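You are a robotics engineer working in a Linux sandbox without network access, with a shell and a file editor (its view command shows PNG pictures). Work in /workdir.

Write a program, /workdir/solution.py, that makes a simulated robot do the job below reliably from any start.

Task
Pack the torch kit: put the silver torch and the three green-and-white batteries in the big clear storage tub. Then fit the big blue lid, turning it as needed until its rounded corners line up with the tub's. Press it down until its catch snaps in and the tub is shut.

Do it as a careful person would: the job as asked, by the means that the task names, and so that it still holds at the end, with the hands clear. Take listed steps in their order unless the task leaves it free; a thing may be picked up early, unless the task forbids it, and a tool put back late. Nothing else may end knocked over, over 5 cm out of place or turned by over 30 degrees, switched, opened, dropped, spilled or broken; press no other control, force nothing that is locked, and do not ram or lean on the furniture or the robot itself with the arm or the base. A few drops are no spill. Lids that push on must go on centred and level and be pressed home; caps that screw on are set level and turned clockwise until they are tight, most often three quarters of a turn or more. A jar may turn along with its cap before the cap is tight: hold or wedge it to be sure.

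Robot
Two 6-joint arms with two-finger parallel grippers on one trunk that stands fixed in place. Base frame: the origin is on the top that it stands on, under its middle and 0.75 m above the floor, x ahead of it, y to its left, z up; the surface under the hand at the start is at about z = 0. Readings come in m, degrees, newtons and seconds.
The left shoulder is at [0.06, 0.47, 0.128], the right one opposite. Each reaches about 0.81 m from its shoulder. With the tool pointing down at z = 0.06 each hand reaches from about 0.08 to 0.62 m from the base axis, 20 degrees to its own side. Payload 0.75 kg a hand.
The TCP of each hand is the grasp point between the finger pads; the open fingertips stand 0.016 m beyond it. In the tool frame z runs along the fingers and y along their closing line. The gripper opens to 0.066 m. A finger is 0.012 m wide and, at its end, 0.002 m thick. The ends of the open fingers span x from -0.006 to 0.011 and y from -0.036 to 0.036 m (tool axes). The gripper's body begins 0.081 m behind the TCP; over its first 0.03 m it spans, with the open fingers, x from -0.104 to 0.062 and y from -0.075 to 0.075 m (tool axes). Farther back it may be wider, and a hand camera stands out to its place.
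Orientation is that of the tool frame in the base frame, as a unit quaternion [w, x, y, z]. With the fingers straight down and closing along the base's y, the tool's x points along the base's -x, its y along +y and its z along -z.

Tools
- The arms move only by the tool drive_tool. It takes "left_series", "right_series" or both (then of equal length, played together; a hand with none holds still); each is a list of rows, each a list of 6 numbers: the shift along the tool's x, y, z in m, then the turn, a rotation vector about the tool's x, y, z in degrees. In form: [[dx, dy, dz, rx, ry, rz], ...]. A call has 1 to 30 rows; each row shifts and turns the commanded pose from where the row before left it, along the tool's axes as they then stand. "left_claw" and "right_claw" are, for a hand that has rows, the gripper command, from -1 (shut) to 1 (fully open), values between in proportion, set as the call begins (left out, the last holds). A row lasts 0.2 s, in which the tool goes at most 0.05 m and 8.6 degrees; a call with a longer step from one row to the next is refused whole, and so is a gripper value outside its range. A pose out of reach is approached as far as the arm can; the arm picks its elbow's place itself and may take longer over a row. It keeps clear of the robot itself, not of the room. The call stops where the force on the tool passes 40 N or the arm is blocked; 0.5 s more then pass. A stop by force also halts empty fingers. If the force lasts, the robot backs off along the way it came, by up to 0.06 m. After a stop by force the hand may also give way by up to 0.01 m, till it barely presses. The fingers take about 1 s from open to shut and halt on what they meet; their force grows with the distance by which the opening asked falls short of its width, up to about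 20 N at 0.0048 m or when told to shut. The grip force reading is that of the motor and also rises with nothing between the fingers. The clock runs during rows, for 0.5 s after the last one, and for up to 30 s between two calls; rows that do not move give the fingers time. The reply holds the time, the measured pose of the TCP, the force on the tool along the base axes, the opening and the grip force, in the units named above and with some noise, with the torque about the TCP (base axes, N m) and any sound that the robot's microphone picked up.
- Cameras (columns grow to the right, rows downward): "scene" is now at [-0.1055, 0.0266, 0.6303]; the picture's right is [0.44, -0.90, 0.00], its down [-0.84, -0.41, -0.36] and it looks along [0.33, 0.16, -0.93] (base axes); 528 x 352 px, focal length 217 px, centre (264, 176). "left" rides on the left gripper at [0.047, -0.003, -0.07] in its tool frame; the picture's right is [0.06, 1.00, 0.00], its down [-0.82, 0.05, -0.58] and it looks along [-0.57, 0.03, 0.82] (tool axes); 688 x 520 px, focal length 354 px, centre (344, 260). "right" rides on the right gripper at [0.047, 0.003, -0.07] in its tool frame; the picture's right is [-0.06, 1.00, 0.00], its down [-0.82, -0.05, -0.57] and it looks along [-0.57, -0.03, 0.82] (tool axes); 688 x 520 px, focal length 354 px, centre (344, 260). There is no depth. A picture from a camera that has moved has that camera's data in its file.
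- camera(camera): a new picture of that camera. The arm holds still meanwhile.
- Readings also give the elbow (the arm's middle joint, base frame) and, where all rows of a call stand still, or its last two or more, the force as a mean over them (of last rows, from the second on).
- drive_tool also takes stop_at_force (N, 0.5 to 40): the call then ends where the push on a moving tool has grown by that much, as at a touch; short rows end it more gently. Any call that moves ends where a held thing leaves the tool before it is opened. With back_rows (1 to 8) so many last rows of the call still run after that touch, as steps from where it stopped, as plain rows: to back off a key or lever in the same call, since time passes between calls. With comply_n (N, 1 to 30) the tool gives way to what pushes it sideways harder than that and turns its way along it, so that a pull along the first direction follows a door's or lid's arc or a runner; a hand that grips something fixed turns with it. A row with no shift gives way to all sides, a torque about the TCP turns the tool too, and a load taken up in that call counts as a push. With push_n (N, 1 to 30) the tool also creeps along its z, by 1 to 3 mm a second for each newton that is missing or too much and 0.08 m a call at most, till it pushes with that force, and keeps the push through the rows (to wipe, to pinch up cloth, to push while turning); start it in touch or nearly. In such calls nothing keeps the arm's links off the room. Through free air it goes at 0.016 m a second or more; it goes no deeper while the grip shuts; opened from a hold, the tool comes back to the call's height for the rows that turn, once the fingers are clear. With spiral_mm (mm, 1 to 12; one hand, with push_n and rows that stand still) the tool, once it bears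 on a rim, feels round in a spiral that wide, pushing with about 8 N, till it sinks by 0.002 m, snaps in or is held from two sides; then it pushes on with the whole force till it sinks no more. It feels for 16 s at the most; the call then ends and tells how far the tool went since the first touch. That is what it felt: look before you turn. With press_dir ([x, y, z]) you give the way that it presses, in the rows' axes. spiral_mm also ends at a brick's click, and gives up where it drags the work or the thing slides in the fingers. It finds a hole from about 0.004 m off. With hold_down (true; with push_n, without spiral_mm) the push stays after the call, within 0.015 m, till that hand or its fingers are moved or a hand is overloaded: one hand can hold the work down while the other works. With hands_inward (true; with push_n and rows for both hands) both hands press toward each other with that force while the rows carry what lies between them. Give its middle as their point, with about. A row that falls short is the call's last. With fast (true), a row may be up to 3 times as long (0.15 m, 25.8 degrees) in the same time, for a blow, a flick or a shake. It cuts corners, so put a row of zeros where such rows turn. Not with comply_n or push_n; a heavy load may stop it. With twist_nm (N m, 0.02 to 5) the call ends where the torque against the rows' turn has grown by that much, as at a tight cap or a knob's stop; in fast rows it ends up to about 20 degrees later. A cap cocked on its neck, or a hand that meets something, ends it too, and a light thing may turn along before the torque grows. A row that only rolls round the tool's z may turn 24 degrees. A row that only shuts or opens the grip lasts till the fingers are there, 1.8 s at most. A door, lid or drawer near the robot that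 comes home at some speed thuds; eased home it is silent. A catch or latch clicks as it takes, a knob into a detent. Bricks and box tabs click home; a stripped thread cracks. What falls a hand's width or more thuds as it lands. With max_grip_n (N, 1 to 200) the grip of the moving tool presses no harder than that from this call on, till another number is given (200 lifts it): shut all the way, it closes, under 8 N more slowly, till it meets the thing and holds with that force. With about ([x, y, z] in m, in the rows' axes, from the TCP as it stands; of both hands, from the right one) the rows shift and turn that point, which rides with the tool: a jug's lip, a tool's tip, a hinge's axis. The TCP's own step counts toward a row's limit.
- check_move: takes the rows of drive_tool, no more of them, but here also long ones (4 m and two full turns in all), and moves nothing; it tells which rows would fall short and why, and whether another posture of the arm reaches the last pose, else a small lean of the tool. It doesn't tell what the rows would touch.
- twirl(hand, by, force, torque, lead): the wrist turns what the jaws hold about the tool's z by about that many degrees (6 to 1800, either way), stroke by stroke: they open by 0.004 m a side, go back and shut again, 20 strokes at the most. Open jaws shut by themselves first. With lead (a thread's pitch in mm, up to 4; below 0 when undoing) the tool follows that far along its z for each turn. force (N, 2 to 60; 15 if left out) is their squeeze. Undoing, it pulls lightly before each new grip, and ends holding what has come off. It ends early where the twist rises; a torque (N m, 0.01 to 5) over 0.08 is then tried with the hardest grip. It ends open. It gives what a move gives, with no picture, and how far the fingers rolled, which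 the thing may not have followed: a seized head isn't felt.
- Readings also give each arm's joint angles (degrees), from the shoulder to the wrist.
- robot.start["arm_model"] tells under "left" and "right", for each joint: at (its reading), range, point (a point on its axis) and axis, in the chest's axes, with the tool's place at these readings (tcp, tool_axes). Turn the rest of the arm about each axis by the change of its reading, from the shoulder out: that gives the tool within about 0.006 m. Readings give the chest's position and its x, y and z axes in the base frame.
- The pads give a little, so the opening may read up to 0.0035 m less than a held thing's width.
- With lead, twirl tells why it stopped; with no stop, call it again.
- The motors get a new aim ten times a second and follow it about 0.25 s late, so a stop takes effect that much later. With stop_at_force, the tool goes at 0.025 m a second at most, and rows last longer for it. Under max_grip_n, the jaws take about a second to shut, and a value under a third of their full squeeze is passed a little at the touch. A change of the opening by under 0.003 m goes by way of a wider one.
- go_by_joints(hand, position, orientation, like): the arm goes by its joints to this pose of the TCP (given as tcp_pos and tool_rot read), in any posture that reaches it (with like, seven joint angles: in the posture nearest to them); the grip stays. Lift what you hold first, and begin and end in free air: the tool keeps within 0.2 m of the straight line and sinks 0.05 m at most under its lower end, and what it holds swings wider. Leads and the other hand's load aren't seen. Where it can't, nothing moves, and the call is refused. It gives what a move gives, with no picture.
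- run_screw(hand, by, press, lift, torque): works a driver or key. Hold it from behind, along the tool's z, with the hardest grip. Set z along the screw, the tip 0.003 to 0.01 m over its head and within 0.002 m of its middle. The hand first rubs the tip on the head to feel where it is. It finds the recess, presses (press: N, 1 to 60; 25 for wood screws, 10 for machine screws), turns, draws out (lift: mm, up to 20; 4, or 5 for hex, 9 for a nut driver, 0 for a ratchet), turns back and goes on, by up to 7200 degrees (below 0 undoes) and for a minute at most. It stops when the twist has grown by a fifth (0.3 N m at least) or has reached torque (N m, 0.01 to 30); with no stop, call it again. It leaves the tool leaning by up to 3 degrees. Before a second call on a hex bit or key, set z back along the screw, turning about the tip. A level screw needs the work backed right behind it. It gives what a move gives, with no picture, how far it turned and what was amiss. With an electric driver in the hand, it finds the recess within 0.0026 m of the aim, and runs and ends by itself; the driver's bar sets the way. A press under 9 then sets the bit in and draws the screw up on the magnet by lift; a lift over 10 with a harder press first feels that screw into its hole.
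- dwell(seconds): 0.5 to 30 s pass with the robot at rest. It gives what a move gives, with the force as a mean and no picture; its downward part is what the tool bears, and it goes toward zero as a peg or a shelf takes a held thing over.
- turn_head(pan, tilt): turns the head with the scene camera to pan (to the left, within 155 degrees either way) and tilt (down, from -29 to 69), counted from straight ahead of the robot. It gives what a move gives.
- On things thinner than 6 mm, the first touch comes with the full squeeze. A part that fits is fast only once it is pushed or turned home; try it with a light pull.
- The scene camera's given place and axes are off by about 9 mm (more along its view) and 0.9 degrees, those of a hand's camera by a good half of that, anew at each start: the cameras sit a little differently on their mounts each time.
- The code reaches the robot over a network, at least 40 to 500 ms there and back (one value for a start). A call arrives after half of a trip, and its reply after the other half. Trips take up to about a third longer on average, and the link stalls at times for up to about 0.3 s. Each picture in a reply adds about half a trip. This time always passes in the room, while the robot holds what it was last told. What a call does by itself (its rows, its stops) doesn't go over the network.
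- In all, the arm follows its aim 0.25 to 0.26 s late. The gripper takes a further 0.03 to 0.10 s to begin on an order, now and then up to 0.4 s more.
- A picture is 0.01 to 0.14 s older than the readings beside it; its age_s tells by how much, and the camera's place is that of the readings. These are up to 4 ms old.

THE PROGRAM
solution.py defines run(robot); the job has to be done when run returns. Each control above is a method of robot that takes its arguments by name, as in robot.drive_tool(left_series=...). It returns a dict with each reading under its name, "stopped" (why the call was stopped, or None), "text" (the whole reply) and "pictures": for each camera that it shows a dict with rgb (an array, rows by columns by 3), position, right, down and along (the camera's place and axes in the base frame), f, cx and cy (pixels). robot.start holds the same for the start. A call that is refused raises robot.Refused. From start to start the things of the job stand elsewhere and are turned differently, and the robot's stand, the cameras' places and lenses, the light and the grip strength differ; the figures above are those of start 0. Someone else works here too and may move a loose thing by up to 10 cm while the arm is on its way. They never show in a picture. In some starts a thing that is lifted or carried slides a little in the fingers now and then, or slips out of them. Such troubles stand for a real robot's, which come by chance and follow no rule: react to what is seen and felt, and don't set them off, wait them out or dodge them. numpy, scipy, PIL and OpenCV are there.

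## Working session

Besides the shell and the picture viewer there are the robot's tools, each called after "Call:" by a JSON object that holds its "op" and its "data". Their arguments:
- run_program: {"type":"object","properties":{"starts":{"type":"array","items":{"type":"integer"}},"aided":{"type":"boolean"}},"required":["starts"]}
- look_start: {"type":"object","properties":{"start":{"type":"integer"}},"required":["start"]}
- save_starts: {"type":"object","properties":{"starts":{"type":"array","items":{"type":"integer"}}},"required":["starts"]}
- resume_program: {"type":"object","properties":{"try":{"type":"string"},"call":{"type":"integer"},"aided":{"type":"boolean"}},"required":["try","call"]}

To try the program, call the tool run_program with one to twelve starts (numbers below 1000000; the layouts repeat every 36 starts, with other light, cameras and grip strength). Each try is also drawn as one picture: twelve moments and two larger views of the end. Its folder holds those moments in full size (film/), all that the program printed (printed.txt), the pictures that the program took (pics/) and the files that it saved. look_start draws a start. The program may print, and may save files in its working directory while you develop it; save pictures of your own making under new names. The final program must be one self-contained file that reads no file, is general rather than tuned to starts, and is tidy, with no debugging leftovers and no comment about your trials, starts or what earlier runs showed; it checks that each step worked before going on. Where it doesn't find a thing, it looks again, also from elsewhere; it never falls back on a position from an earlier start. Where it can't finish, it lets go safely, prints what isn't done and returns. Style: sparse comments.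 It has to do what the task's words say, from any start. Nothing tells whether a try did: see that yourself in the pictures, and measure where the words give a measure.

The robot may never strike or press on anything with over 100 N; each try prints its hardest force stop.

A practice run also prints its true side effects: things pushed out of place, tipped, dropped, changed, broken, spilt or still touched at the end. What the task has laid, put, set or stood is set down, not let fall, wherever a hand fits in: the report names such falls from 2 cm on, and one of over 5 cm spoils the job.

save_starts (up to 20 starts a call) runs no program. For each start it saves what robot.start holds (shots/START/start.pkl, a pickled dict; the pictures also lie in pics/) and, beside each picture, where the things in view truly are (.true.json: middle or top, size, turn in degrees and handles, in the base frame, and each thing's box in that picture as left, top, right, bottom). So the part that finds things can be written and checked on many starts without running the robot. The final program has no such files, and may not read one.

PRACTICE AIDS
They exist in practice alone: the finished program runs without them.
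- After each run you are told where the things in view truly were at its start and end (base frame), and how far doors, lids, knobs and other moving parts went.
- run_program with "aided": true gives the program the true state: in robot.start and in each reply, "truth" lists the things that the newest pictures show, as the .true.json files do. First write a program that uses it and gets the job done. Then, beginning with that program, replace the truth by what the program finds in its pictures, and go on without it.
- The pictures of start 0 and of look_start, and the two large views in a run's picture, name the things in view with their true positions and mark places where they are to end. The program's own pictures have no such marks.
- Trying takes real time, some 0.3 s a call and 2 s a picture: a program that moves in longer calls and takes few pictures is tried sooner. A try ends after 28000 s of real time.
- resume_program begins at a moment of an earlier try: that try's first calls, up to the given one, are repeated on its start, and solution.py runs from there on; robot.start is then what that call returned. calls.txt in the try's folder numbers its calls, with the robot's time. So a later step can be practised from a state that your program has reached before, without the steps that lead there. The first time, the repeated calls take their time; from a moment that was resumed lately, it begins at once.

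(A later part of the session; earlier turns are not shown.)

View /tmp/a.png

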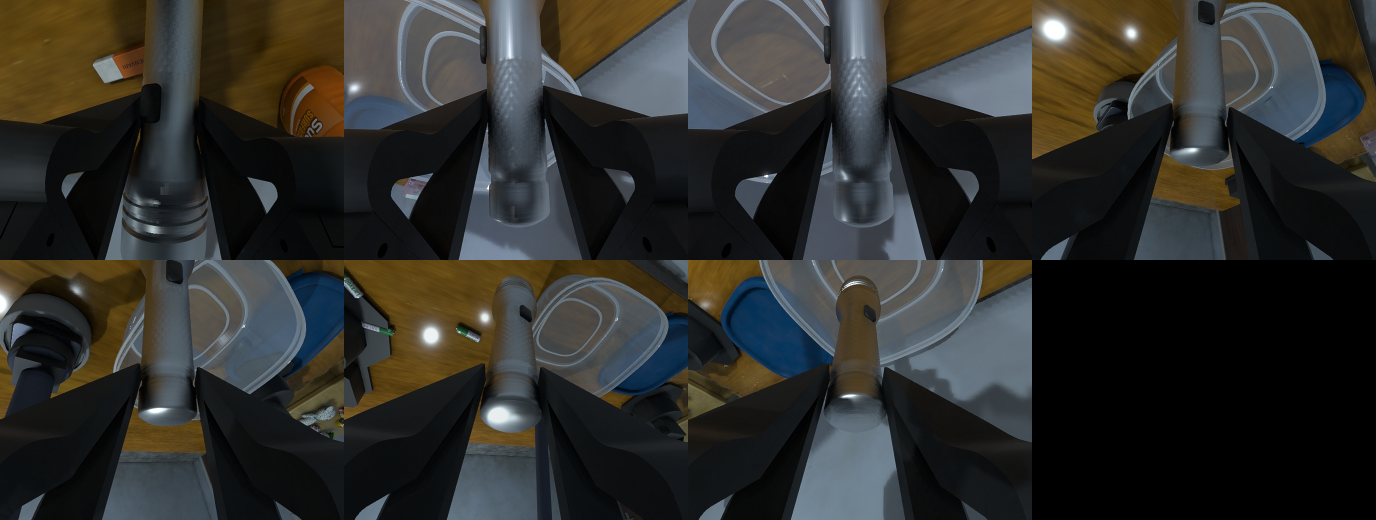

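```bash
cd /workdir; cat mk.sh; wc -l src/*.py; cat src/f_job.py
```

```text
#!/bin/bash
cd /workdir; cat src/*.py > solution.py
if [ "$1" != final ]; then cat dev/dbg.py >> solution.py; if [ -n "$1" ]; then cat $1 >> solution.py; fi; fi
python -c "import solution" && wc -l solution.py
  160 src/a_geom.py
  455 src/b_vision.py
  156 src/c_room.py
  313 src/d_arm.py
  183 src/e_plan.py
  681 src/f_job.py
 1948 total


# ---------------------------------------------------------------- the job

KIT = Counter({TORCH: 1, BATTERY: 3})
CRAMPED = 0.14


class Survey:
    """Finds the things and keeps track of them."""

    def __init__(self, robot):
        self.link, self.room, self.rng = Link(robot), Room(), np.random.default_rng(1)
        self.arms = self.room.arms = [Arm(name, self.link, self.room, self.rng) for name in ("left", "right")]
        self.head, self.facing = Eye("scene", robot.start), None
        self.sightings, self.landmarks, self.rejected = [], {}, []

    def overview(self, y):
        pan = round(np.degrees(np.arctan2(y, 0.55)) / 5) * 5
        if self.facing is None or abs(pan - self.facing) > 5:
            self.link.call("turn_head", pan=float(pan), tilt=62.0)
            self.facing = pan
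        return self.link.picture(self.head)

    def use(self, arm):
        for other in self.arms:
            if other is not arm:
                other.rest()
        return arm

    def closest(self, point):
        return min(self.arms, key=lambda arm: arm.radius(point))

    def other(self, arm):
        return self.arms[arm is self.arms[0]]

    def tour(self, by_hand=True):
        """Pictures of the table with the middle and reach of what each covers: by the head, then by the hands."""
        self.use(None)
        for y in (0.3, -0.25, 0.0):
            yield self.overview(y), np.array([0.17, y, 0]), np.array([0.25, 0.36, 0])
        for y, x in product((0.3, 0.45, 0.15, 0.58, 0.0, -0.2, -0.4), (0.3, 0.14, 0.0)) if by_hand else ():
            target = np.array([min(x, self.room.wall - 0.1), y, 0])
            with attempt("A view was left out"):
                yield self.use(self.closest(target)).view(target, (0.25, 0.36), (0, 40)), target, 0.16

    def find(self, kind):
        """The tub or the lid, anywhere on the table."""
        for picture, middle, reach in self.tour():
            for rough in search(picture, kind, middle - reach, middle + reach)[:1]:
                thing = fit(rough, [picture], 0.02, rad(5), upright=True)
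                if thing.score > 60:
                    return thing
        raise Trouble(f"the {kind.name} was not found")

    def map_table(self):
        pictures = [self.overview(y) for y in (-0.25, 0.3)]
        self.room.wall = wall_in(pictures) or self.room.wall
        self.room.clutter = [spheres for picture in pictures for spheres in clutter_in(picture, self.room.wall)]

    def get_bearings(self):
        """Keeps high over the unknown table until the arms are calibrated and the things are found."""
        room = self.room
        room.wall, room.level = max((arm.spheres() @ [1, 0, 0, 1]).max() for arm in self.arms), 0.23
        room.tub = self.find(TUB)
        self.map_table()
        room.level = TUB_TOP
        self.learn(self.overview(room.tub.p[1]))
        for arm in self.arms:
            self.calibrate(self.use(arm))
        self.use(None)
        self.check_tub([self.overview(room.tub.p[1])])
        room.lid = self.find(LID)
        self.map_table()
        room.level = 0.0

    def calibrate(self, arm):
        """Views the tub from many postures, to learn where a hand and its camera truly are."""
        postures, weights = [], np.array([1.5, 2.5, 1.5, 1, 1, 0.8])
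        for slant in np.minimum(np.arange(20, 150, 8), 52):
            q, clear = arm.viewpoints(self.room.tub.p + 0.05 * UP, (0.27, 0.42), (0, slant), [self.room.tub])
            if not len(q):
                continue
            novelty = cdist(q * weights, postures * weights).min(1).clip(0, 1.6) if postures else 0
            postures.append(q[np.argmax(novelty - 1.5 * norm((q - arm.q) * JOINT_SCALE) + ramp(clear, 0, 0.06))])
            with attempt("A view was left out"):
                arm.go(postures[-1])
                if self.learn(arm.look()) >= 7:
                    arm.margin = 0.02
                    return
        raise Trouble(f"the views of the {arm.name} camera do not agree")

    def learn(self, picture):
        """Adds a view of the tub to the calibration. Tells how many views of that camera agree with it."""
        seen = sight_tub(picture, self.room.tub, self.rng)
        if picture.eye is not self.head and norm(seen.p - self.room.tub.p) > 0.006:
            overview = self.overview(self.room.tub.p[1])
            if self.check_tub([overview], 0.006):
                self.learn(overview)
        self.sightings.append(Sighting(picture, seen, self.room.tub))
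        calibrate(self.sightings)
        own = [each for each in self.sightings if each.picture.eye is picture.eye]
        for each in own:
            each.seen = max(each.seen, fit(each.landmark, [each.picture], 0.02, rad(5)), key=lambda seen: seen.score)
        calibrate(self.sightings)
        return sum(each.sound and norm(each.seen.p - each.landmark.p) < 0.004 for each in own)

    def check_tub(self, pictures, least=0.0, covered=False):
        """Brings the tub and its contents up to date if it has moved by more than a little; tells by how much."""
        old, new = self.room.tub, sight(self.room.tub, pictures)
        if new.score < 60:
            if covered:
                return 0.0
            raise Trouble("the tub is not seen where it was")
        twist = wrap(yaw_of(new.r) - yaw_of(old.r), TUB.period)
        moved = norm(new.p - old.p) + 0.08 * abs(twist)
        if moved <= least:
            return 0.0
        for thing in self.packed():
            thing.p, thing.r = new.p + turn("z", twist) @ (thing.p - old.p), turn("z", twist) @ thing.r
        self.room.tub = Thing(TUB, new.p * [1, 1, 0], turn("z", yaw_of(old.r) + twist), new.score)
        return moved

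    def in_tub(self, thing):
        return girth(*((thing.p - self.room.tub.p) @ self.room.tub.r)[:2]) < 0.097

    def on_table(self, thing):
        return thing.p[0] < self.room.wall - 0.025 and abs(thing.p[1]) < UNSURVEYED and not self.in_tub(thing)

    def packed(self, kind=None):
        return [thing for thing in self.room.things if self.in_tub(thing) and kind in (None, thing.kind)]

    def missing(self):
        return KIT - Counter(thing.kind for thing in self.packed())

    def loose(self):
        return [thing for thing in self.room.things if not self.in_tub(thing) and thing.kind in self.missing()]

    def strays(self, picture, middle, reach):
        """The torches and batteries that a picture shows on the table and that are not known yet."""
        known = self.room.things + self.rejected * (picture.eye is self.head)
        return [thing for kind in KIT for thing in spot(picture, kind, middle, reach) if self.on_table(thing)
                and all(norm(thing.p - other.p) > 0.8 * kind.half_length for other in known if other.kind is kind)]

    def unfound(self):
        return self.missing() - Counter(thing.kind for thing in self.loose())

    def find_kit(self):
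        for view in self.tour():
            for thing in sorted(self.strays(*view), key=lambda thing: -thing.score):
                if thing.kind in self.unfound():
                    self.room.things.append(thing)
            if not self.unfound():
                return
        if not self.loose():
            raise Trouble("a part of the kit was not found")

    def examine(self, thing, picture):
        """Updates a thing from a close picture, or forgets it. Views that differ a little refine the calibration."""
        others = [other for other in self.room.things if other is not thing and other.kind is thing.kind]
        found = [seen for seen in spot(picture, thing.kind, thing.p, 0.12) if self.on_table(seen)
                 and all(norm(seen.p - other.p) > min(0.02, norm(seen.p - thing.p)) for other in others)]
        if not found:
            self.room.forget(thing)
            self.rejected.append(thing)
            raise Trouble(f"no {thing.kind.name} where one was expected")
        seen = max(found, key=lambda seen: seen.score - 3 * norm(seen.p - thing.p))
        same = thing in self.landmarks and norm(seen.p - thing.p) < 0.028 \
            and abs(wrap(yaw_of(seen.r) - yaw_of(thing.r), np.pi)) < rad(12)
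        if not same:
            self.landmarks[thing] = lying(seen)
        # A flat view tells little about the distance.
        ray = (seen.p - picture.position) / norm(seen.p - picture.position)
        across = np.cross(ray, UP) / norm(ray[:2])
        upward, trust = np.cross(across, ray), ramp(-ray[2], 0.5, 0.8)
        seen.information = np.pad(np.outer(across, across) + trust ** 2 * np.outer(upward, upward),
                                  (0, 3)) / (0.1 * thing.kind.half_width) ** 2
        self.sightings.append(Sighting(picture, seen, self.landmarks[thing]))
        if same:
            calibrate(self.sightings)
        seen, away = self.sightings[-1].seen, np.cross(UP, across)
        ray = seen.p - picture.position
        hit = picture.position + ray * (thing.kind.height - picture.position[2]) / ray[2]
        thing.p = hit + (1 - trust) * ((self.landmarks[thing].p - hit) @ away) * away
        thing.r, thing.score = turn("z", yaw_of(seen.r)), seen.score

    def take_stock(self, picture):
        """Updates the tub's contents from a picture. Gives those laid there that it does not show."""
        hidden = []
        for kind, count in KIT.items():
            laid = self.packed(kind)
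            found = spot(picture, SEEN_IN_TUB[kind], self.room.tub.p, 0.09, TUB_FLOOR)
            for seen in [replace(seen, kind=kind) for seen in found if self.in_tub(seen)][:count]:
                match = min(laid, key=lambda thing: norm(thing.p - seen.p), default=None)
                laid = [thing for thing in laid if thing is not match]
                if not match or norm(match.p - seen.p) > 0.35 * kind.half_length:
                    self.room.forget(match)
                    self.room.put(seen)
            hidden += laid
        return hidden

    def look_into_tub(self):
        """Gives the things laid in the tub that none of several views shows."""
        arm, least = self.use(self.closest(self.room.tub.p)), None
        for slants in ((0, 20), (15, 30), (0, 30)):
            elsewhere = None if least is None else arm.q + self.rng.normal(0, 0.8, 6)
            picture = arm.view(self.room.tub.p, (0.3, 0.38), slants, [self.room.tub, *self.packed()], elsewhere)
            self.check_tub([picture], 0.005)
            hidden = self.take_stock(picture)
            least = hidden if least is None else min(hidden, least, key=len)
            if not hidden and not self.missing():
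                break
        return least

    def locate_lid(self):
        """Finds the lid however it lies: on the table, on the tub or leaning against it."""
        self.use(None)
        overview, guesses = self.overview(self.room.lid.p[1]), []
        for lift in (0.0, 0.05, LID_SEAT):
            guesses += search(overview, LID, np.array([0, -0.6]), np.array([0.4, 0.6]), 2, lift, 0.6)[:1]
        if not guesses:
            raise Trouble("the lid was not found")
        lid = self.room.lid = tumbled(guesses, [overview], self.rng)
        arm = self.closest(lid.p)
        arm.grip(0.01, 1)
        with self.room.expecting([[(*lid.p, 0.16)]]):
            picture = arm.view(lid.p, (0.36, 0.45), (0, 45), [lid])
        lid = tumbled([lid, *guesses], [overview, picture], self.rng)
        self.room.lid = lying(lid) if lid.p[2] < 0.012 else lid
        self.check_tub([overview, picture], 0.008, covered=True)


class Job(Survey):
    def __init__(self, robot):
        super().__init__(robot)
        self.tries, self.taken, self.low_side = Counter(), None, 0
        self.checked = self.lid_handled = self.closed = False

    # ---- handling

    def close_on(self, grip, opening):
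        """Goes down until the fingertips touch, narrows the jaws, touches again and closes them."""
        station, arm = grip.station, grip.station.arm
        arm.lower(*station.above(0.02))
        arm.settle(*station.above(0.018), 0.004)
        arm.lower(*station.above(0.005), 0.003)
        for width in (min(grip.width + 0.007, OPEN), opening):
            if arm.touch(station.p, station.r) > 0.008:
                raise Trouble("the fingers came down on something")
            if grip.load.kind is BATTERY and arm.centre(station.p, station.r) > 0.008:
                raise Trouble("the fingers did not get to the battery")
            arm.grip(width)

    def take(self, grip):
        station, arm = grip.station, grip.station.arm
        self.close_on(grip, 0.0)
        if not -0.005 < arm.width - grip.width < 0.004:
            raise Trouble(f"the fingers missed the {grip.load.kind.name}")
        arm.load = grip.load
        self.room.forget(grip.thing)
        self.taken = replace(grip, station=replace(station, p=arm.pose[0] + station.stroke, r=arm.pose[1]))
        if station.stroke.any():
            arm.slide(self.taken.station.p + 0.004 * UP, station.r, 0.004)
        arm.slide(self.taken.station.above(0.05)[0], station.r, 0.007)

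    def land(self, arm, p, r):
        """Lowers the load until it touches. The torch may hang lower than it was taken."""
        if arm.lower(p + 0.006 * UP, r) > (0.03 if arm.load.kind is TORCH else 0.014):
            raise Trouble("something is in the way")
        arm.touch(p, r)
        if arm.width < EMPTY:
            raise Trouble(f"the {arm.load.kind.name} has left the fingers")

    def let_go(self, arm):
        laid = arm.held
        arm.grip(min(arm.width + (0.016 if laid.kind is LID else 0.012), OPEN), 4)
        arm.load = None
        self.room.put(laid)

    def check_hold(self, arm, picture):
        self.low_side = swung(picture, arm.load, *arm.pose)
        if self.low_side:
            raise Trouble("the torch has swung down in the fingers")

    def swing_down(self, arm):
        """Sets the low end of a hanging torch on the table and swings the hand round it. Gives the pose to end in."""
        taken, axis = self.taken, self.taken.load.r[:, 0]
        side = self.low_side or np.sign(axis[0])
        slid = replace(taken, load=replace(taken.load, p=0.06 * side * np.sign(axis[0]) * axis))
        for span in (0.04, 0.12):
            for place in places(slid, taken.thing.p * [1, 1, 0], span, [0.17], run=0.12 * side)[:1]:
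                arm.go(place.entry)
                run = place.lead * [1, 1, 0]
                height = 0.07 + arm.lower(place.p + run + 0.07 * UP, place.r, force=14)
                for along, up in ((0.55, 0.96), (0.23, 0.85), (0.0, 0.68)):
                    arm.slide(place.p + along * run + up * height * UP, place.r, 0.004)
< truncated lines 309-386 >
... for grip in grips(arm, thing, STYLES[thing.kind])]
        best, least, tried = None, np.inf, {arm: set() for arm in self.arms}
        for grip in sorted(options, key=lambda grip: grip.station.cost):
            station, arm = grip.station, grip.station.arm
            key = grip.width, *np.round(grip.load.r[:, 0], 1)
            if least < station.cost + 1:
                break
            if len(tried[arm]) < (5 if best else 20) and key not in tried[arm] and arm.reaches(station, grip.opening):
                tried[arm].add(key)
                place = destination(grip)
                if place and station.cost + place.cost < least:
                    best, least = (grip, place), station.cost + place.cost
        return best

    def plan_drag(self, battery):
        arm = self.closest(battery.p)
        outward = (battery.p - arm.linkage.shoulder) * [1, 1, 0] / arm.radius(battery.p)
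        for veer in rad([0, -35, 35]):
            options = grips(arm, battery, STYLES[BATTERY], 0.035 * turn("z", veer) @ outward)
            for grip in sorted(options, key=lambda grip: grip.station.cost)[:10]:
                if arm.reaches(grip.station, grip.opening):
                    return grip
        return None

    def plan_shove(self, battery, helpers):
        """A grip on one end of another battery and a shove with it, if there are any."""
        arm, holds = self.closest(battery.p), {}
        for helper in helpers:
            for grip in sorted(grips(arm, helper, BY_ONE_END), key=lambda grip: grip.station.cost):
                holds.setdefault((*np.round(np.abs(grip.load.p), 3), grip.load.p[0] > 0), grip)
        options = [(grip, shove) for grip in holds.values() if grip.load.p[2] > 0.006
                   for shove in shoves(grip, battery)[:3]]
        for grip, shove in sorted(options, key=lambda pair: pair[0].station.cost + pair[1].cost)[:12]:
            if arm.reaches(shove, grip.width) and arm.reaches(grip.station, grip.opening):
                return grip, shove
        return None

    def inspect(self, thing, station=None):
        """Looks closely at a thing: with the nearest hand, or from near a station with the hand that goes there."""
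        arm = self.use(station.arm if station else self.closest(thing.p))
        arm.grip(OPEN, 1)
        distances = (0.28, 0.36) if thing.kind is TORCH else (0.14, 0.24) if station else (0.17, 0.28)
        self.examine(thing, arm.view(thing.p, distances, (0, 40), [thing], station and station.entry))
        return arm

    def approach(self, grip):
        """Goes to the entry of a grip and corrects it by what the hand sees from there."""
        arm, thing = self.use(grip.station.arm), grip.thing
        arm.grip(grip.opening, 3)
        arm.go(grip.station.entry)
        picture = arm.look()
        if thing.kind is BATTERY:
            self.examine(thing, picture)
        elif agreement(picture, thing) < 0.3:
            raise Trouble("the torch is not under the hand")
        grip, moved = grip.following(thing)
        if moved > 0.009:
            raise Trouble(f"the {thing.kind.name} is not under the hand")
        return grip

    def shove(self, battery, grip, shove):
        """Pushes a battery out with another one from where the robot lets no finger go."""
        self.inspect(grip.thing)
        self.inspect(battery, shove)
        plan = self.plan_shove(battery, [grip.thing])
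        if not plan:
            raise Trouble("no way to push the battery out")
        (grip, shove), arm = plan, shove.arm
        self.take(self.approach(grip))
        arm.go(shove.entry)
        arm.lower(*shove.above(0.02))
        arm.settle(*shove.above(0.015), 0.003)
        self.land(arm, shove.p, shove.r)
        p = np.array([*shove.p[:2], arm.pose[0][2] + 0.001])
        arm.settle(p, shove.r, 0.002)
        battery.p = battery.p + 0.6 * shove.stroke
        arm.slide(p + shove.stroke, shove.r, 0.003)
        arm.slide(p + shove.stroke + 0.7 * shove.lead, shove.r)
        self.put_back(arm)

    def drag(self, battery, grip):
        """Draws a battery out along the table with a light pinch that would not bear it."""
        self.inspect(battery, grip.station)
        grip = self.plan_drag(battery)
        if not grip:
            raise Trouble("no way to draw the battery out")
        self.close_on(self.approach(grip), grip.width - 0.002)
        arm, stroke = grip.station.arm, grip.station.stroke
        battery.p = battery.p + stroke
        arm.slide(arm.pose[0] + stroke + 0.001 * UP, arm.pose[1], 0.004)
        arm.grip(min(grip.width + 0.012, OPEN), 4)
        arm.slide(arm.pose[0] + 0.05 * UP, arm.pose[1])

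    def extricate(self, battery):
        """Works on a battery that lies by an arm's base, if it is hard to take there. Tells whether it did."""
        grip, tries = self.plan_drag(battery), self.tries
        if grip and grip.station.cost + tries[battery, "take"] < 2.8:
            tries[battery, "take"] += 1
            return False
        helpers = [thing for thing in self.loose() if thing.kind is BATTERY and thing is not battery]
        plan = self.plan_shove(battery, helpers)
        costs = {"shove": plan[1].cost if plan else np.inf, "drag": grip.station.cost if grip else np.inf,
                 "clear": 9 + 20 * tries[battery, "clear"] if helpers else np.inf, "take": 25}
        way = min(costs, key=lambda way: costs[way] + 1.5 * tries[battery, way])
        tries[battery, way] += 1
        if way == "shove":
            self.shove(battery, *plan)
        elif way == "drag":
            self.drag(battery, grip)
        elif way == "clear":
            helper = max(helpers, key=lambda thing: self.closest(thing.p).radius(thing.p))
            self.move(helper, self.inspect(helper), self.clearing)
        return way != "take"

    def move(self, thing, seen_by, destination):
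        plan = self.plan_move(thing, destination)
        if plan and plan[0].station.arm is not seen_by:
            self.inspect(thing, plan[0].station)
            plan = self.plan_move(thing, destination)
        if not plan:
            raise Trouble(f"no way to move the {thing.kind.name}")
        self.take(self.approach(plan[0]))
        self.lay(*plan, destination)

    def lay(self, grip, place, destination):
        arm = place.arm
        for _ in range(4):
            arm.rise()
            if arm.load.kind is TORCH:
                self.check_hold(arm, arm.look())
            arm.go(place.entry)
            picture = arm.look()
            moved = self.check_tub([picture, self.overview(self.room.tub.p[1])], 0.005)
            if arm.load.kind is TORCH:
                self.check_hold(arm, picture)
            if moved:
                place = destination(grip)
                if not place:
                    raise Trouble(f"no place for the {grip.thing.kind.name}")
                continue
            for height in (0.08, 0.035):
                if height < place.lead[2] and arm.lower(*place.above(height)) > 0.02:
                    raise Trouble("something is in the way")
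            self.land(arm, place.p, place.r)
            self.let_go(arm)
            arm.slide(place.p + place.lead, place.r, 0.01)
            return
        raise Trouble("the tub does not stay in place")

    def stow(self, thing):
        self.landmarks.clear()
        arm = self.inspect(thing)
        if thing.kind is TORCH or arm.radius(thing.p) > CRAMPED or not self.extricate(thing):
            self.move(thing, arm, self.destination)

    def pack(self):
        """One step of the packing. The battery that lies most in the open is kept till last, to push others with."""
        order = sorted(self.loose(), key=lambda thing: (thing.kind is BATTERY, self.closest(thing.p).radius(thing.p)))
        if order:
            thing = min(order, key=lambda thing: self.tries[thing] // 4 + 2 * (thing is order[-1]))
            self.tries[thing] += 1
            self.stow(thing)
        elif self.missing():
            if self.tries:
                self.look_into_tub()
            if self.missing():
                self.find_kit()
        else:
            for thing in self.look_into_tub():
                if any(stray.kind is thing.kind for view in self.tour(False) for stray in self.strays(*view)):
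                    self.room.forget(thing)
            self.checked = not self.missing()

    # ---- the lid

    def plan_lid(self, candidates):
        """A pinch on the lid and a way to hold it on the tub, with a free way between them."""
        options = [(grip, seat) for grip in candidates for seat in seats(grip, self.room.tub)]
        for grip, seat in sorted(options, key=lambda pair: pair[0].station.cost + pair[1].cost)[:12]:
            ends = [replace(end, p=end.p * [1, 1, 0] + LID_CARRY * UP)
                    for end in (grip.thing, absolute(grip.load, seat.p, seat.r))]
            if seat.arm.level_route(grip.load, *ends, [grip.thing]) \
                    and (seat.arm.load or seat.arm.reaches(grip.station, grip.opening)):
                return grip, seat
        raise Trouble("no way to bring the lid onto the tub")

    def watch(self, arm, expected=()):
        """Puts a hand where its camera sees the tub from the side, clear of what will come there."""
        room = self.room
        arm.grip(0.01, 1)
        with room.expecting(expected):
            for slants in ((48, 62), (30, 50)):
                with attempt("A view was left out"):
                    return arm.view(room.tub.p + 0.08 * UP, (0.33, 0.43), slants, [room.tub, room.lid])
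        raise Trouble("no view of the tub")

    def reference(self, observer, expected):
        """The tub as the hand that looks on sees it, errors of its camera included."""
        picture = self.watch(observer, expected)
        self.check_tub([picture, self.overview(self.room.tub.p[1])], 0.005, covered=True)
        return fit(self.room.tub, [picture], 0.005, rad(1), (6, 4, 3, 2, 2))

    def pinch(self, grip):
        room, arm = self.room, grip.station.arm
        arm.grip(grip.opening, 3)
        arm.go(grip.station.entry)
        room.lid = sight(room.lid, [arm.look(), self.overview(room.lid.p[1])], room.lid.p[2] < 0.005)
        grip, moved = grip.following(room.lid)
        if room.lid.score < 50 or moved > 0.013:
            raise Trouble("the lid is not under the hand")
        self.take(grip)
        self.link.snaps = 0

    def sight_held(self, arm, pictures):
        """Brings up to date how the lid hangs in the hand."""
        lid = sight(arm.held, pictures, upright=False)
        if lid.score < 45 * len(pictures):
            lid = tumbled([lid, arm.held], pictures, self.rng)
        if lid.score < 30:
            raise Trouble("the lid is not seen in the hand")
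        arm.load = relative(lid, *arm.pose)

    def steer(self, arm, tub, height, tolerance):
        """Brings the lid to a height above the tub as the other hand sees both. Fails if the tub has moved."""
        for _ in range(6):
            arm.settle(*arm.holding(over(tub, arm.held, height)), tolerance / 2)
            picture = self.other(arm).look()
            self.sight_held(arm, [picture])
            if height > 0.125 and self.check_tub([picture, self.overview(tub.p[1])], 0.009, covered=True):
                return False
            aside, askew = misfit(tub, arm.held, height)
            if aside < tolerance and askew < tolerance + 0.002:
                break
        return True

    def seat(self, arm, tub):
        """Lowers the lid until its groove takes the tub's rim, aiming a little differently each time."""
        for aside in (0.0, 0.0015, 0.0015, 0.002):
            aim = replace(tub, p=tub.p + aside * heading(self.rng.uniform(0, 2 * np.pi)))
            self.steer(arm, aim, 0.113, 0.0013)
            arm.settle(*arm.holding(over(aim, arm.held, 0.108)), 0.001)
            self.land(arm, *arm.holding(over(aim, arm.held, LID_SEAT)))
            if sight(arm.held, [self.other(arm).look()], upright=False).p[2] - tub.p[2] < LID_SEAT + 0.003:
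                break
        self.let_go(arm)
        arm.slide(arm.pose[0] + 0.05 * UP, arm.pose[1], 0.008)

    def fit_lid(self):
        grip, seat = self.plan_lid([grip for arm in self.arms for grip in pinches(arm, self.room.lid)])
        arm, observer = seat.arm, self.other(seat.arm)
        arm.rest()
        tub = self.reference(observer, [arm.spheres(q) for q in (seat.entry, grip.station.entry)])
        self.pinch(grip)
        for _ in range(4):
            arm.slide(arm.pose[0] + (LID_CARRY - arm.held.p[2]) * UP, arm.pose[1], 0.008)
            self.sight_held(arm, [arm.look(), self.overview(arm.held.p[1])])
            arm.carry(over(self.room.tub, absolute(grip.load, seat.p, seat.r), LID_CARRY))
            if self.steer(arm, tub, LID_CARRY, 0.02) and self.steer(arm, tub, 0.13, 0.004):
                self.seat(arm, tub)
                self.room.lid = sight(self.room.lid, [observer.look()], upright=False)
                return
            grip, seat = self.plan_lid([replace(grip, thing=arm.held, load=arm.load)])
            tub = self.reference(observer, [arm.spheres(seat.entry)])
        raise Trouble("the tub does not stay in place")

    def press_lid(self):
        room = self.room
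        middle = room.lid.p + LID_PANEL * UP
        stations = [station for arm in self.arms for station in presses(arm, room.lid, room.tub, middle)]
        if not stations:
            raise Trouble("no way to press on the lid")
        station = min(stations, key=lambda station: station.cost)
        arm = self.use(station.arm)
        arm.grip(0.002, 3)
        arm.go(station.entry)
        arm.lower(*station.above(0.006))
        arm.touch(station.p, station.r)
        for force in (22, 32):
            arm.press(force)
            if self.link.snaps:
                break
        arm.slide(*station.above(0.05), 0.008)
        room.lid = sight(room.lid, [self.watch(arm)], upright=False)

    def shut(self):
        room = self.room
        if self.lid_handled:
            self.locate_lid()
        self.lid_handled = True
        if not self.link.snaps or misfit(room.tub, room.lid, LID_SEAT)[0] > 0.03:
            self.fit_lid()
        if misfit(room.tub, room.lid, LID_SEAT)[0] < 0.012 or self.link.snaps:
            self.press_lid()
            self.closed = self.link.snaps > 0 and misfit(room.tub, room.lid, LID_SEAT)[1] < 0.007


def run(robot):
    job = Job(robot)
    if job.insist(job.get_bearings, lambda: True, 2) and job.insist(job.pack, lambda: job.checked, 30):
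        job.link.snaps = 0
        job.insist(job.shut, lambda: job.closed, 8)
    with attempt("Could not let go"):
        job.recover()
    with attempt("Could not park the arms"):
        job.use(None)
    for kind, count in (job.missing() if job.room.tub else KIT).items():
        print(f"Not done: {count} x {kind.name} not in the tub")
    print("The tub is shut." if job.closed else "Not done: the tub is not shut")
```

```bash
cd /workdir; sed -n 296,392p src/f_job.py; grep -n "def swung" -A42 src/b_vision.py
```

```text
                    arm.slide(place.p + along * run + up * height * UP, place.r, 0.004)
                return place.p, place.r
        return None

    def put_back(self, arm):
        p, r, kind = self.taken.station.p, self.taken.station.r, arm.load.kind
        if kind is LID:
            arm.rise(arm.pose[0][2] + LID_CARRY - arm.held.p[2])
            arm.load = self.taken.load
            arm.carry(absolute(arm.load, p + 0.12 * UP, r))
        else:
            arm.rise()
            end = kind is TORCH and self.swing_down(arm)
            if end:
                p, r = end
            else:
                arm.go(arm.linkage.inverse(p + 0.06 * UP, r))
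        arm.lower(p + 0.006 * UP, r)
        if arm.touch(p, r) > 0.05 and self.tries["put back"] < 3:
            self.tries["put back"] += 1
            raise Trouble(f"the {kind.name} has not come down")
        self.let_go(arm)
        arm.slide(arm.pose[0] + 0.04 * UP, r)

    def recover(self):
        """Empties the hands and takes them up."""
        self.link.call("dwell", seconds=1.0)
        for arm in self.arms:
            if arm.load and arm.width < EMPTY:
                fallen, arm.load = lying(arm.held), None
                if fallen.kind is LID or not self.in_tub(fallen):
                    self.room.put(fallen)
            if arm.load:
                self.put_back(arm)
            elif arm.pose[0][2] < 0.13:
                arm.grip(min(arm.width + 0.012, OPEN), 4)
            arm.rise()

    def insist(self, step, done, tries):
        upset = False
        for _ in range(tries):
            with attempt("Setback"):
                if upset:
                    self.recover()
                upset = True
                step()
                upset = False
                if done():
                    return True
        return False

    # ---- packing

    def destination(self, grip):
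        """A place in the tub, or else one on the table from which the other arm can go on."""
        room, arm, thing = self.room, grip.station.arm, grip.thing
        floor = room.tub.p + TUB_FLOOR * UP
        span, lifts = (0.014, (0.27, 0.235, 0.2, 0.17, 0.135)) if thing.kind is TORCH else (0.066, (0.145, 0.13))
        found = places(grip, floor, span, lifts)[:1]
        if not found and thing.kind is TORCH:
            found = places(grip, floor, span, lifts, ignore=self.packed())[:1]
        heir = self.closest(room.tub.p)
        if not (found and found[0].cost < 3.5) and heir is not arm and heir.radius(thing.p) > 0.58:
            between = np.array([0.17, room.tub.p[1] + 0.14 * np.sign(thing.p[1] - room.tub.p[1]), 0])
            found += [place for place in places(grip, between, 0.08, [0.07, 0.035 + thing.kind.hang], heir)
                      if not self.in_tub(place) and heir.radius(place.p) < 0.57][:1]
        return min(found, key=lambda place: place.cost, default=None)

    def clearing(self, grip):
        """A place on the table where a hand can take a battery at any lean."""
        arm = grip.station.arm
        x, y = grid(np.arange(0.1, 0.3, 0.02), np.arange(0.2, 0.4, 0.02) * np.sign(arm.linkage.shoulder[1]))
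        spots = np.column_stack([x, y, 0 * x])
        space = self.room.distances(spots + 0.05 * UP, arm, [grip.thing]).min(1)
        return next(iter(places(grip, spots[space.argmax()], 0.01, [0.07])), None)

    def plan_move(self, thing, destination):
        """The grip on a thing and the place for it that are the easiest together, if there are any."""
        options = [grip for arm in self.arms for grip in grips(arm, thing, STYLES[thing.kind])]
        best, least, tried = None, np.inf, {arm: set() for arm in self.arms}
        for grip in sorted(options, key=lambda grip: grip.station.cost):
            station, arm = grip.station, grip.station.arm
            key = grip.width, *np.round(grip.load.r[:, 0], 1)
            if least < station.cost + 1:
                break
            if len(tried[arm]) < (5 if best else 20) and key not in tried[arm] and arm.reaches(station, grip.opening):
                tried[arm].add(key)
                place = destination(grip)
                if place and station.cost + place.cost < least:
                    best, least = (grip, place), station.cost + place.cost
        return best

    def plan_drag(self, battery):
        arm = self.closest(battery.p)
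        outward = (battery.p - arm.linkage.shoulder) * [1, 1, 0] / arm.radius(battery.p)
        for veer in rad([0, -35, 35]):
            options = grips(arm, battery, STYLES[BATTERY], 0.035 * turn("z", veer) @ outward)
286:def swung(picture, load, p, r):
287-    """Whether a held torch has swung down in the jaws, by its outline: the sign of its low end along the tool's x."""
288-    pivot, slide, sink, aside = grid(rad(np.arange(-126, 127, 7)), np.arange(-0.081, 0.082, 0.009),
289-                                     [-0.002, 0.002, 0.006], np.arange(-0.004, 0.0041, 0.0007))
290-    axes, offset = turn("y", pivot) @ load.r, load.p @ load.r[:, 0]
291-    middles = np.column_stack([0 * sink, aside, sink]) + slide[:, None] * axes[..., 0]
292-    u = np.linspace(-1, 1, 40)[:, None] * TORCH.half_length
293-    score = -12 * np.abs(pivot) - 300 * np.abs(slide - offset)
294-    for side in (-1, 1):
295-        outline = middles[:, None] + u * axes[:, None, :, 0] + 1.02 * torch_radius(u) * [0, side, 0]
296-        pixels = picture.project(p + outline @ r.T)
297-        rows = np.clip(pixels[..., 1], 0, picture.project(p + r @ [0.006, 0, TIP])[1] - 8)
298-        score += ((picture.sample(picture.upright_edge, pixels) - 0.25) * np.abs(np.gradient(rows, axis=1))).sum(1)
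299-    best, level = score.argmax(), (np.abs(pivot) < rad(31)) & (np.abs(slide - offset) < 0.025)
300-    axis = r @ axes[best, :, 0]
301-    return np.sign(-axis[2] * axis[:2] @ r[:2, 0]) * (score[best] > score[level].max() + 45)
302-
303-
304-def fit(thing, pictures, shift, tilt, reaches=(8, 5, 3, 2, 2), upright=False):
305-    """Refines the pose of the tub or lid on its edges; the score is the number of edge points that agree."""
306-    spread = np.repeat([shift, tilt], 3) * ([1, 1, 1e-3, 1e-3, 1e-3, 1] if upright else 1)
307-    p, r = thing.p, thing.r
308-    for reach in reaches:
309-        matches = [thing.kind.edges(picture, p, r, reach) for picture in pictures]
310-        models = [(points - p) @ r for points, _, _ in matches]
311-        for _ in range(3):
312-            misses, slopes = [], []
313-            for picture, model, (_, pixels, normals) in zip(pictures, models, matches):
314-                arms = model @ r.T
315-                seen = picture.project(p + arms)
316-                depth = (p + arms - picture.position) @ picture.axes[:, 2]
317-                lean = (normals * (seen - picture.centre)).sum(-1) / picture.f
318-                slope = np.column_stack([normals, -lean]) @ picture.axes.T * (picture.f / depth)[:, None]
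319-                misses.append((normals * (seen - pixels)).sum(-1))
320-                slopes.append(np.hstack([slope, np.cross(arms, slope)]))
321-            miss, slope = np.concatenate(misses), np.vstack(slopes)
322-            weight = 1 / (1 + (miss / (0.25 * reach)) ** 2) / (0.3 * reach) ** 2
323-            information = slope.T @ (weight[:, None] * slope)
324-            strayed = np.concatenate([p - thing.p, rotvec(r @ thing.r.T)])
325-            change = -np.linalg.solve(information + np.diag(spread ** -2.0),
326-                                      slope.T @ (weight * miss) + strayed / spread ** 2)
327-            p, r = p + change[:3], matrix(change[3:]) @ r
328-    return Thing(thing.kind, p, r, float((np.abs(miss) < 0.7).sum()), information)
```

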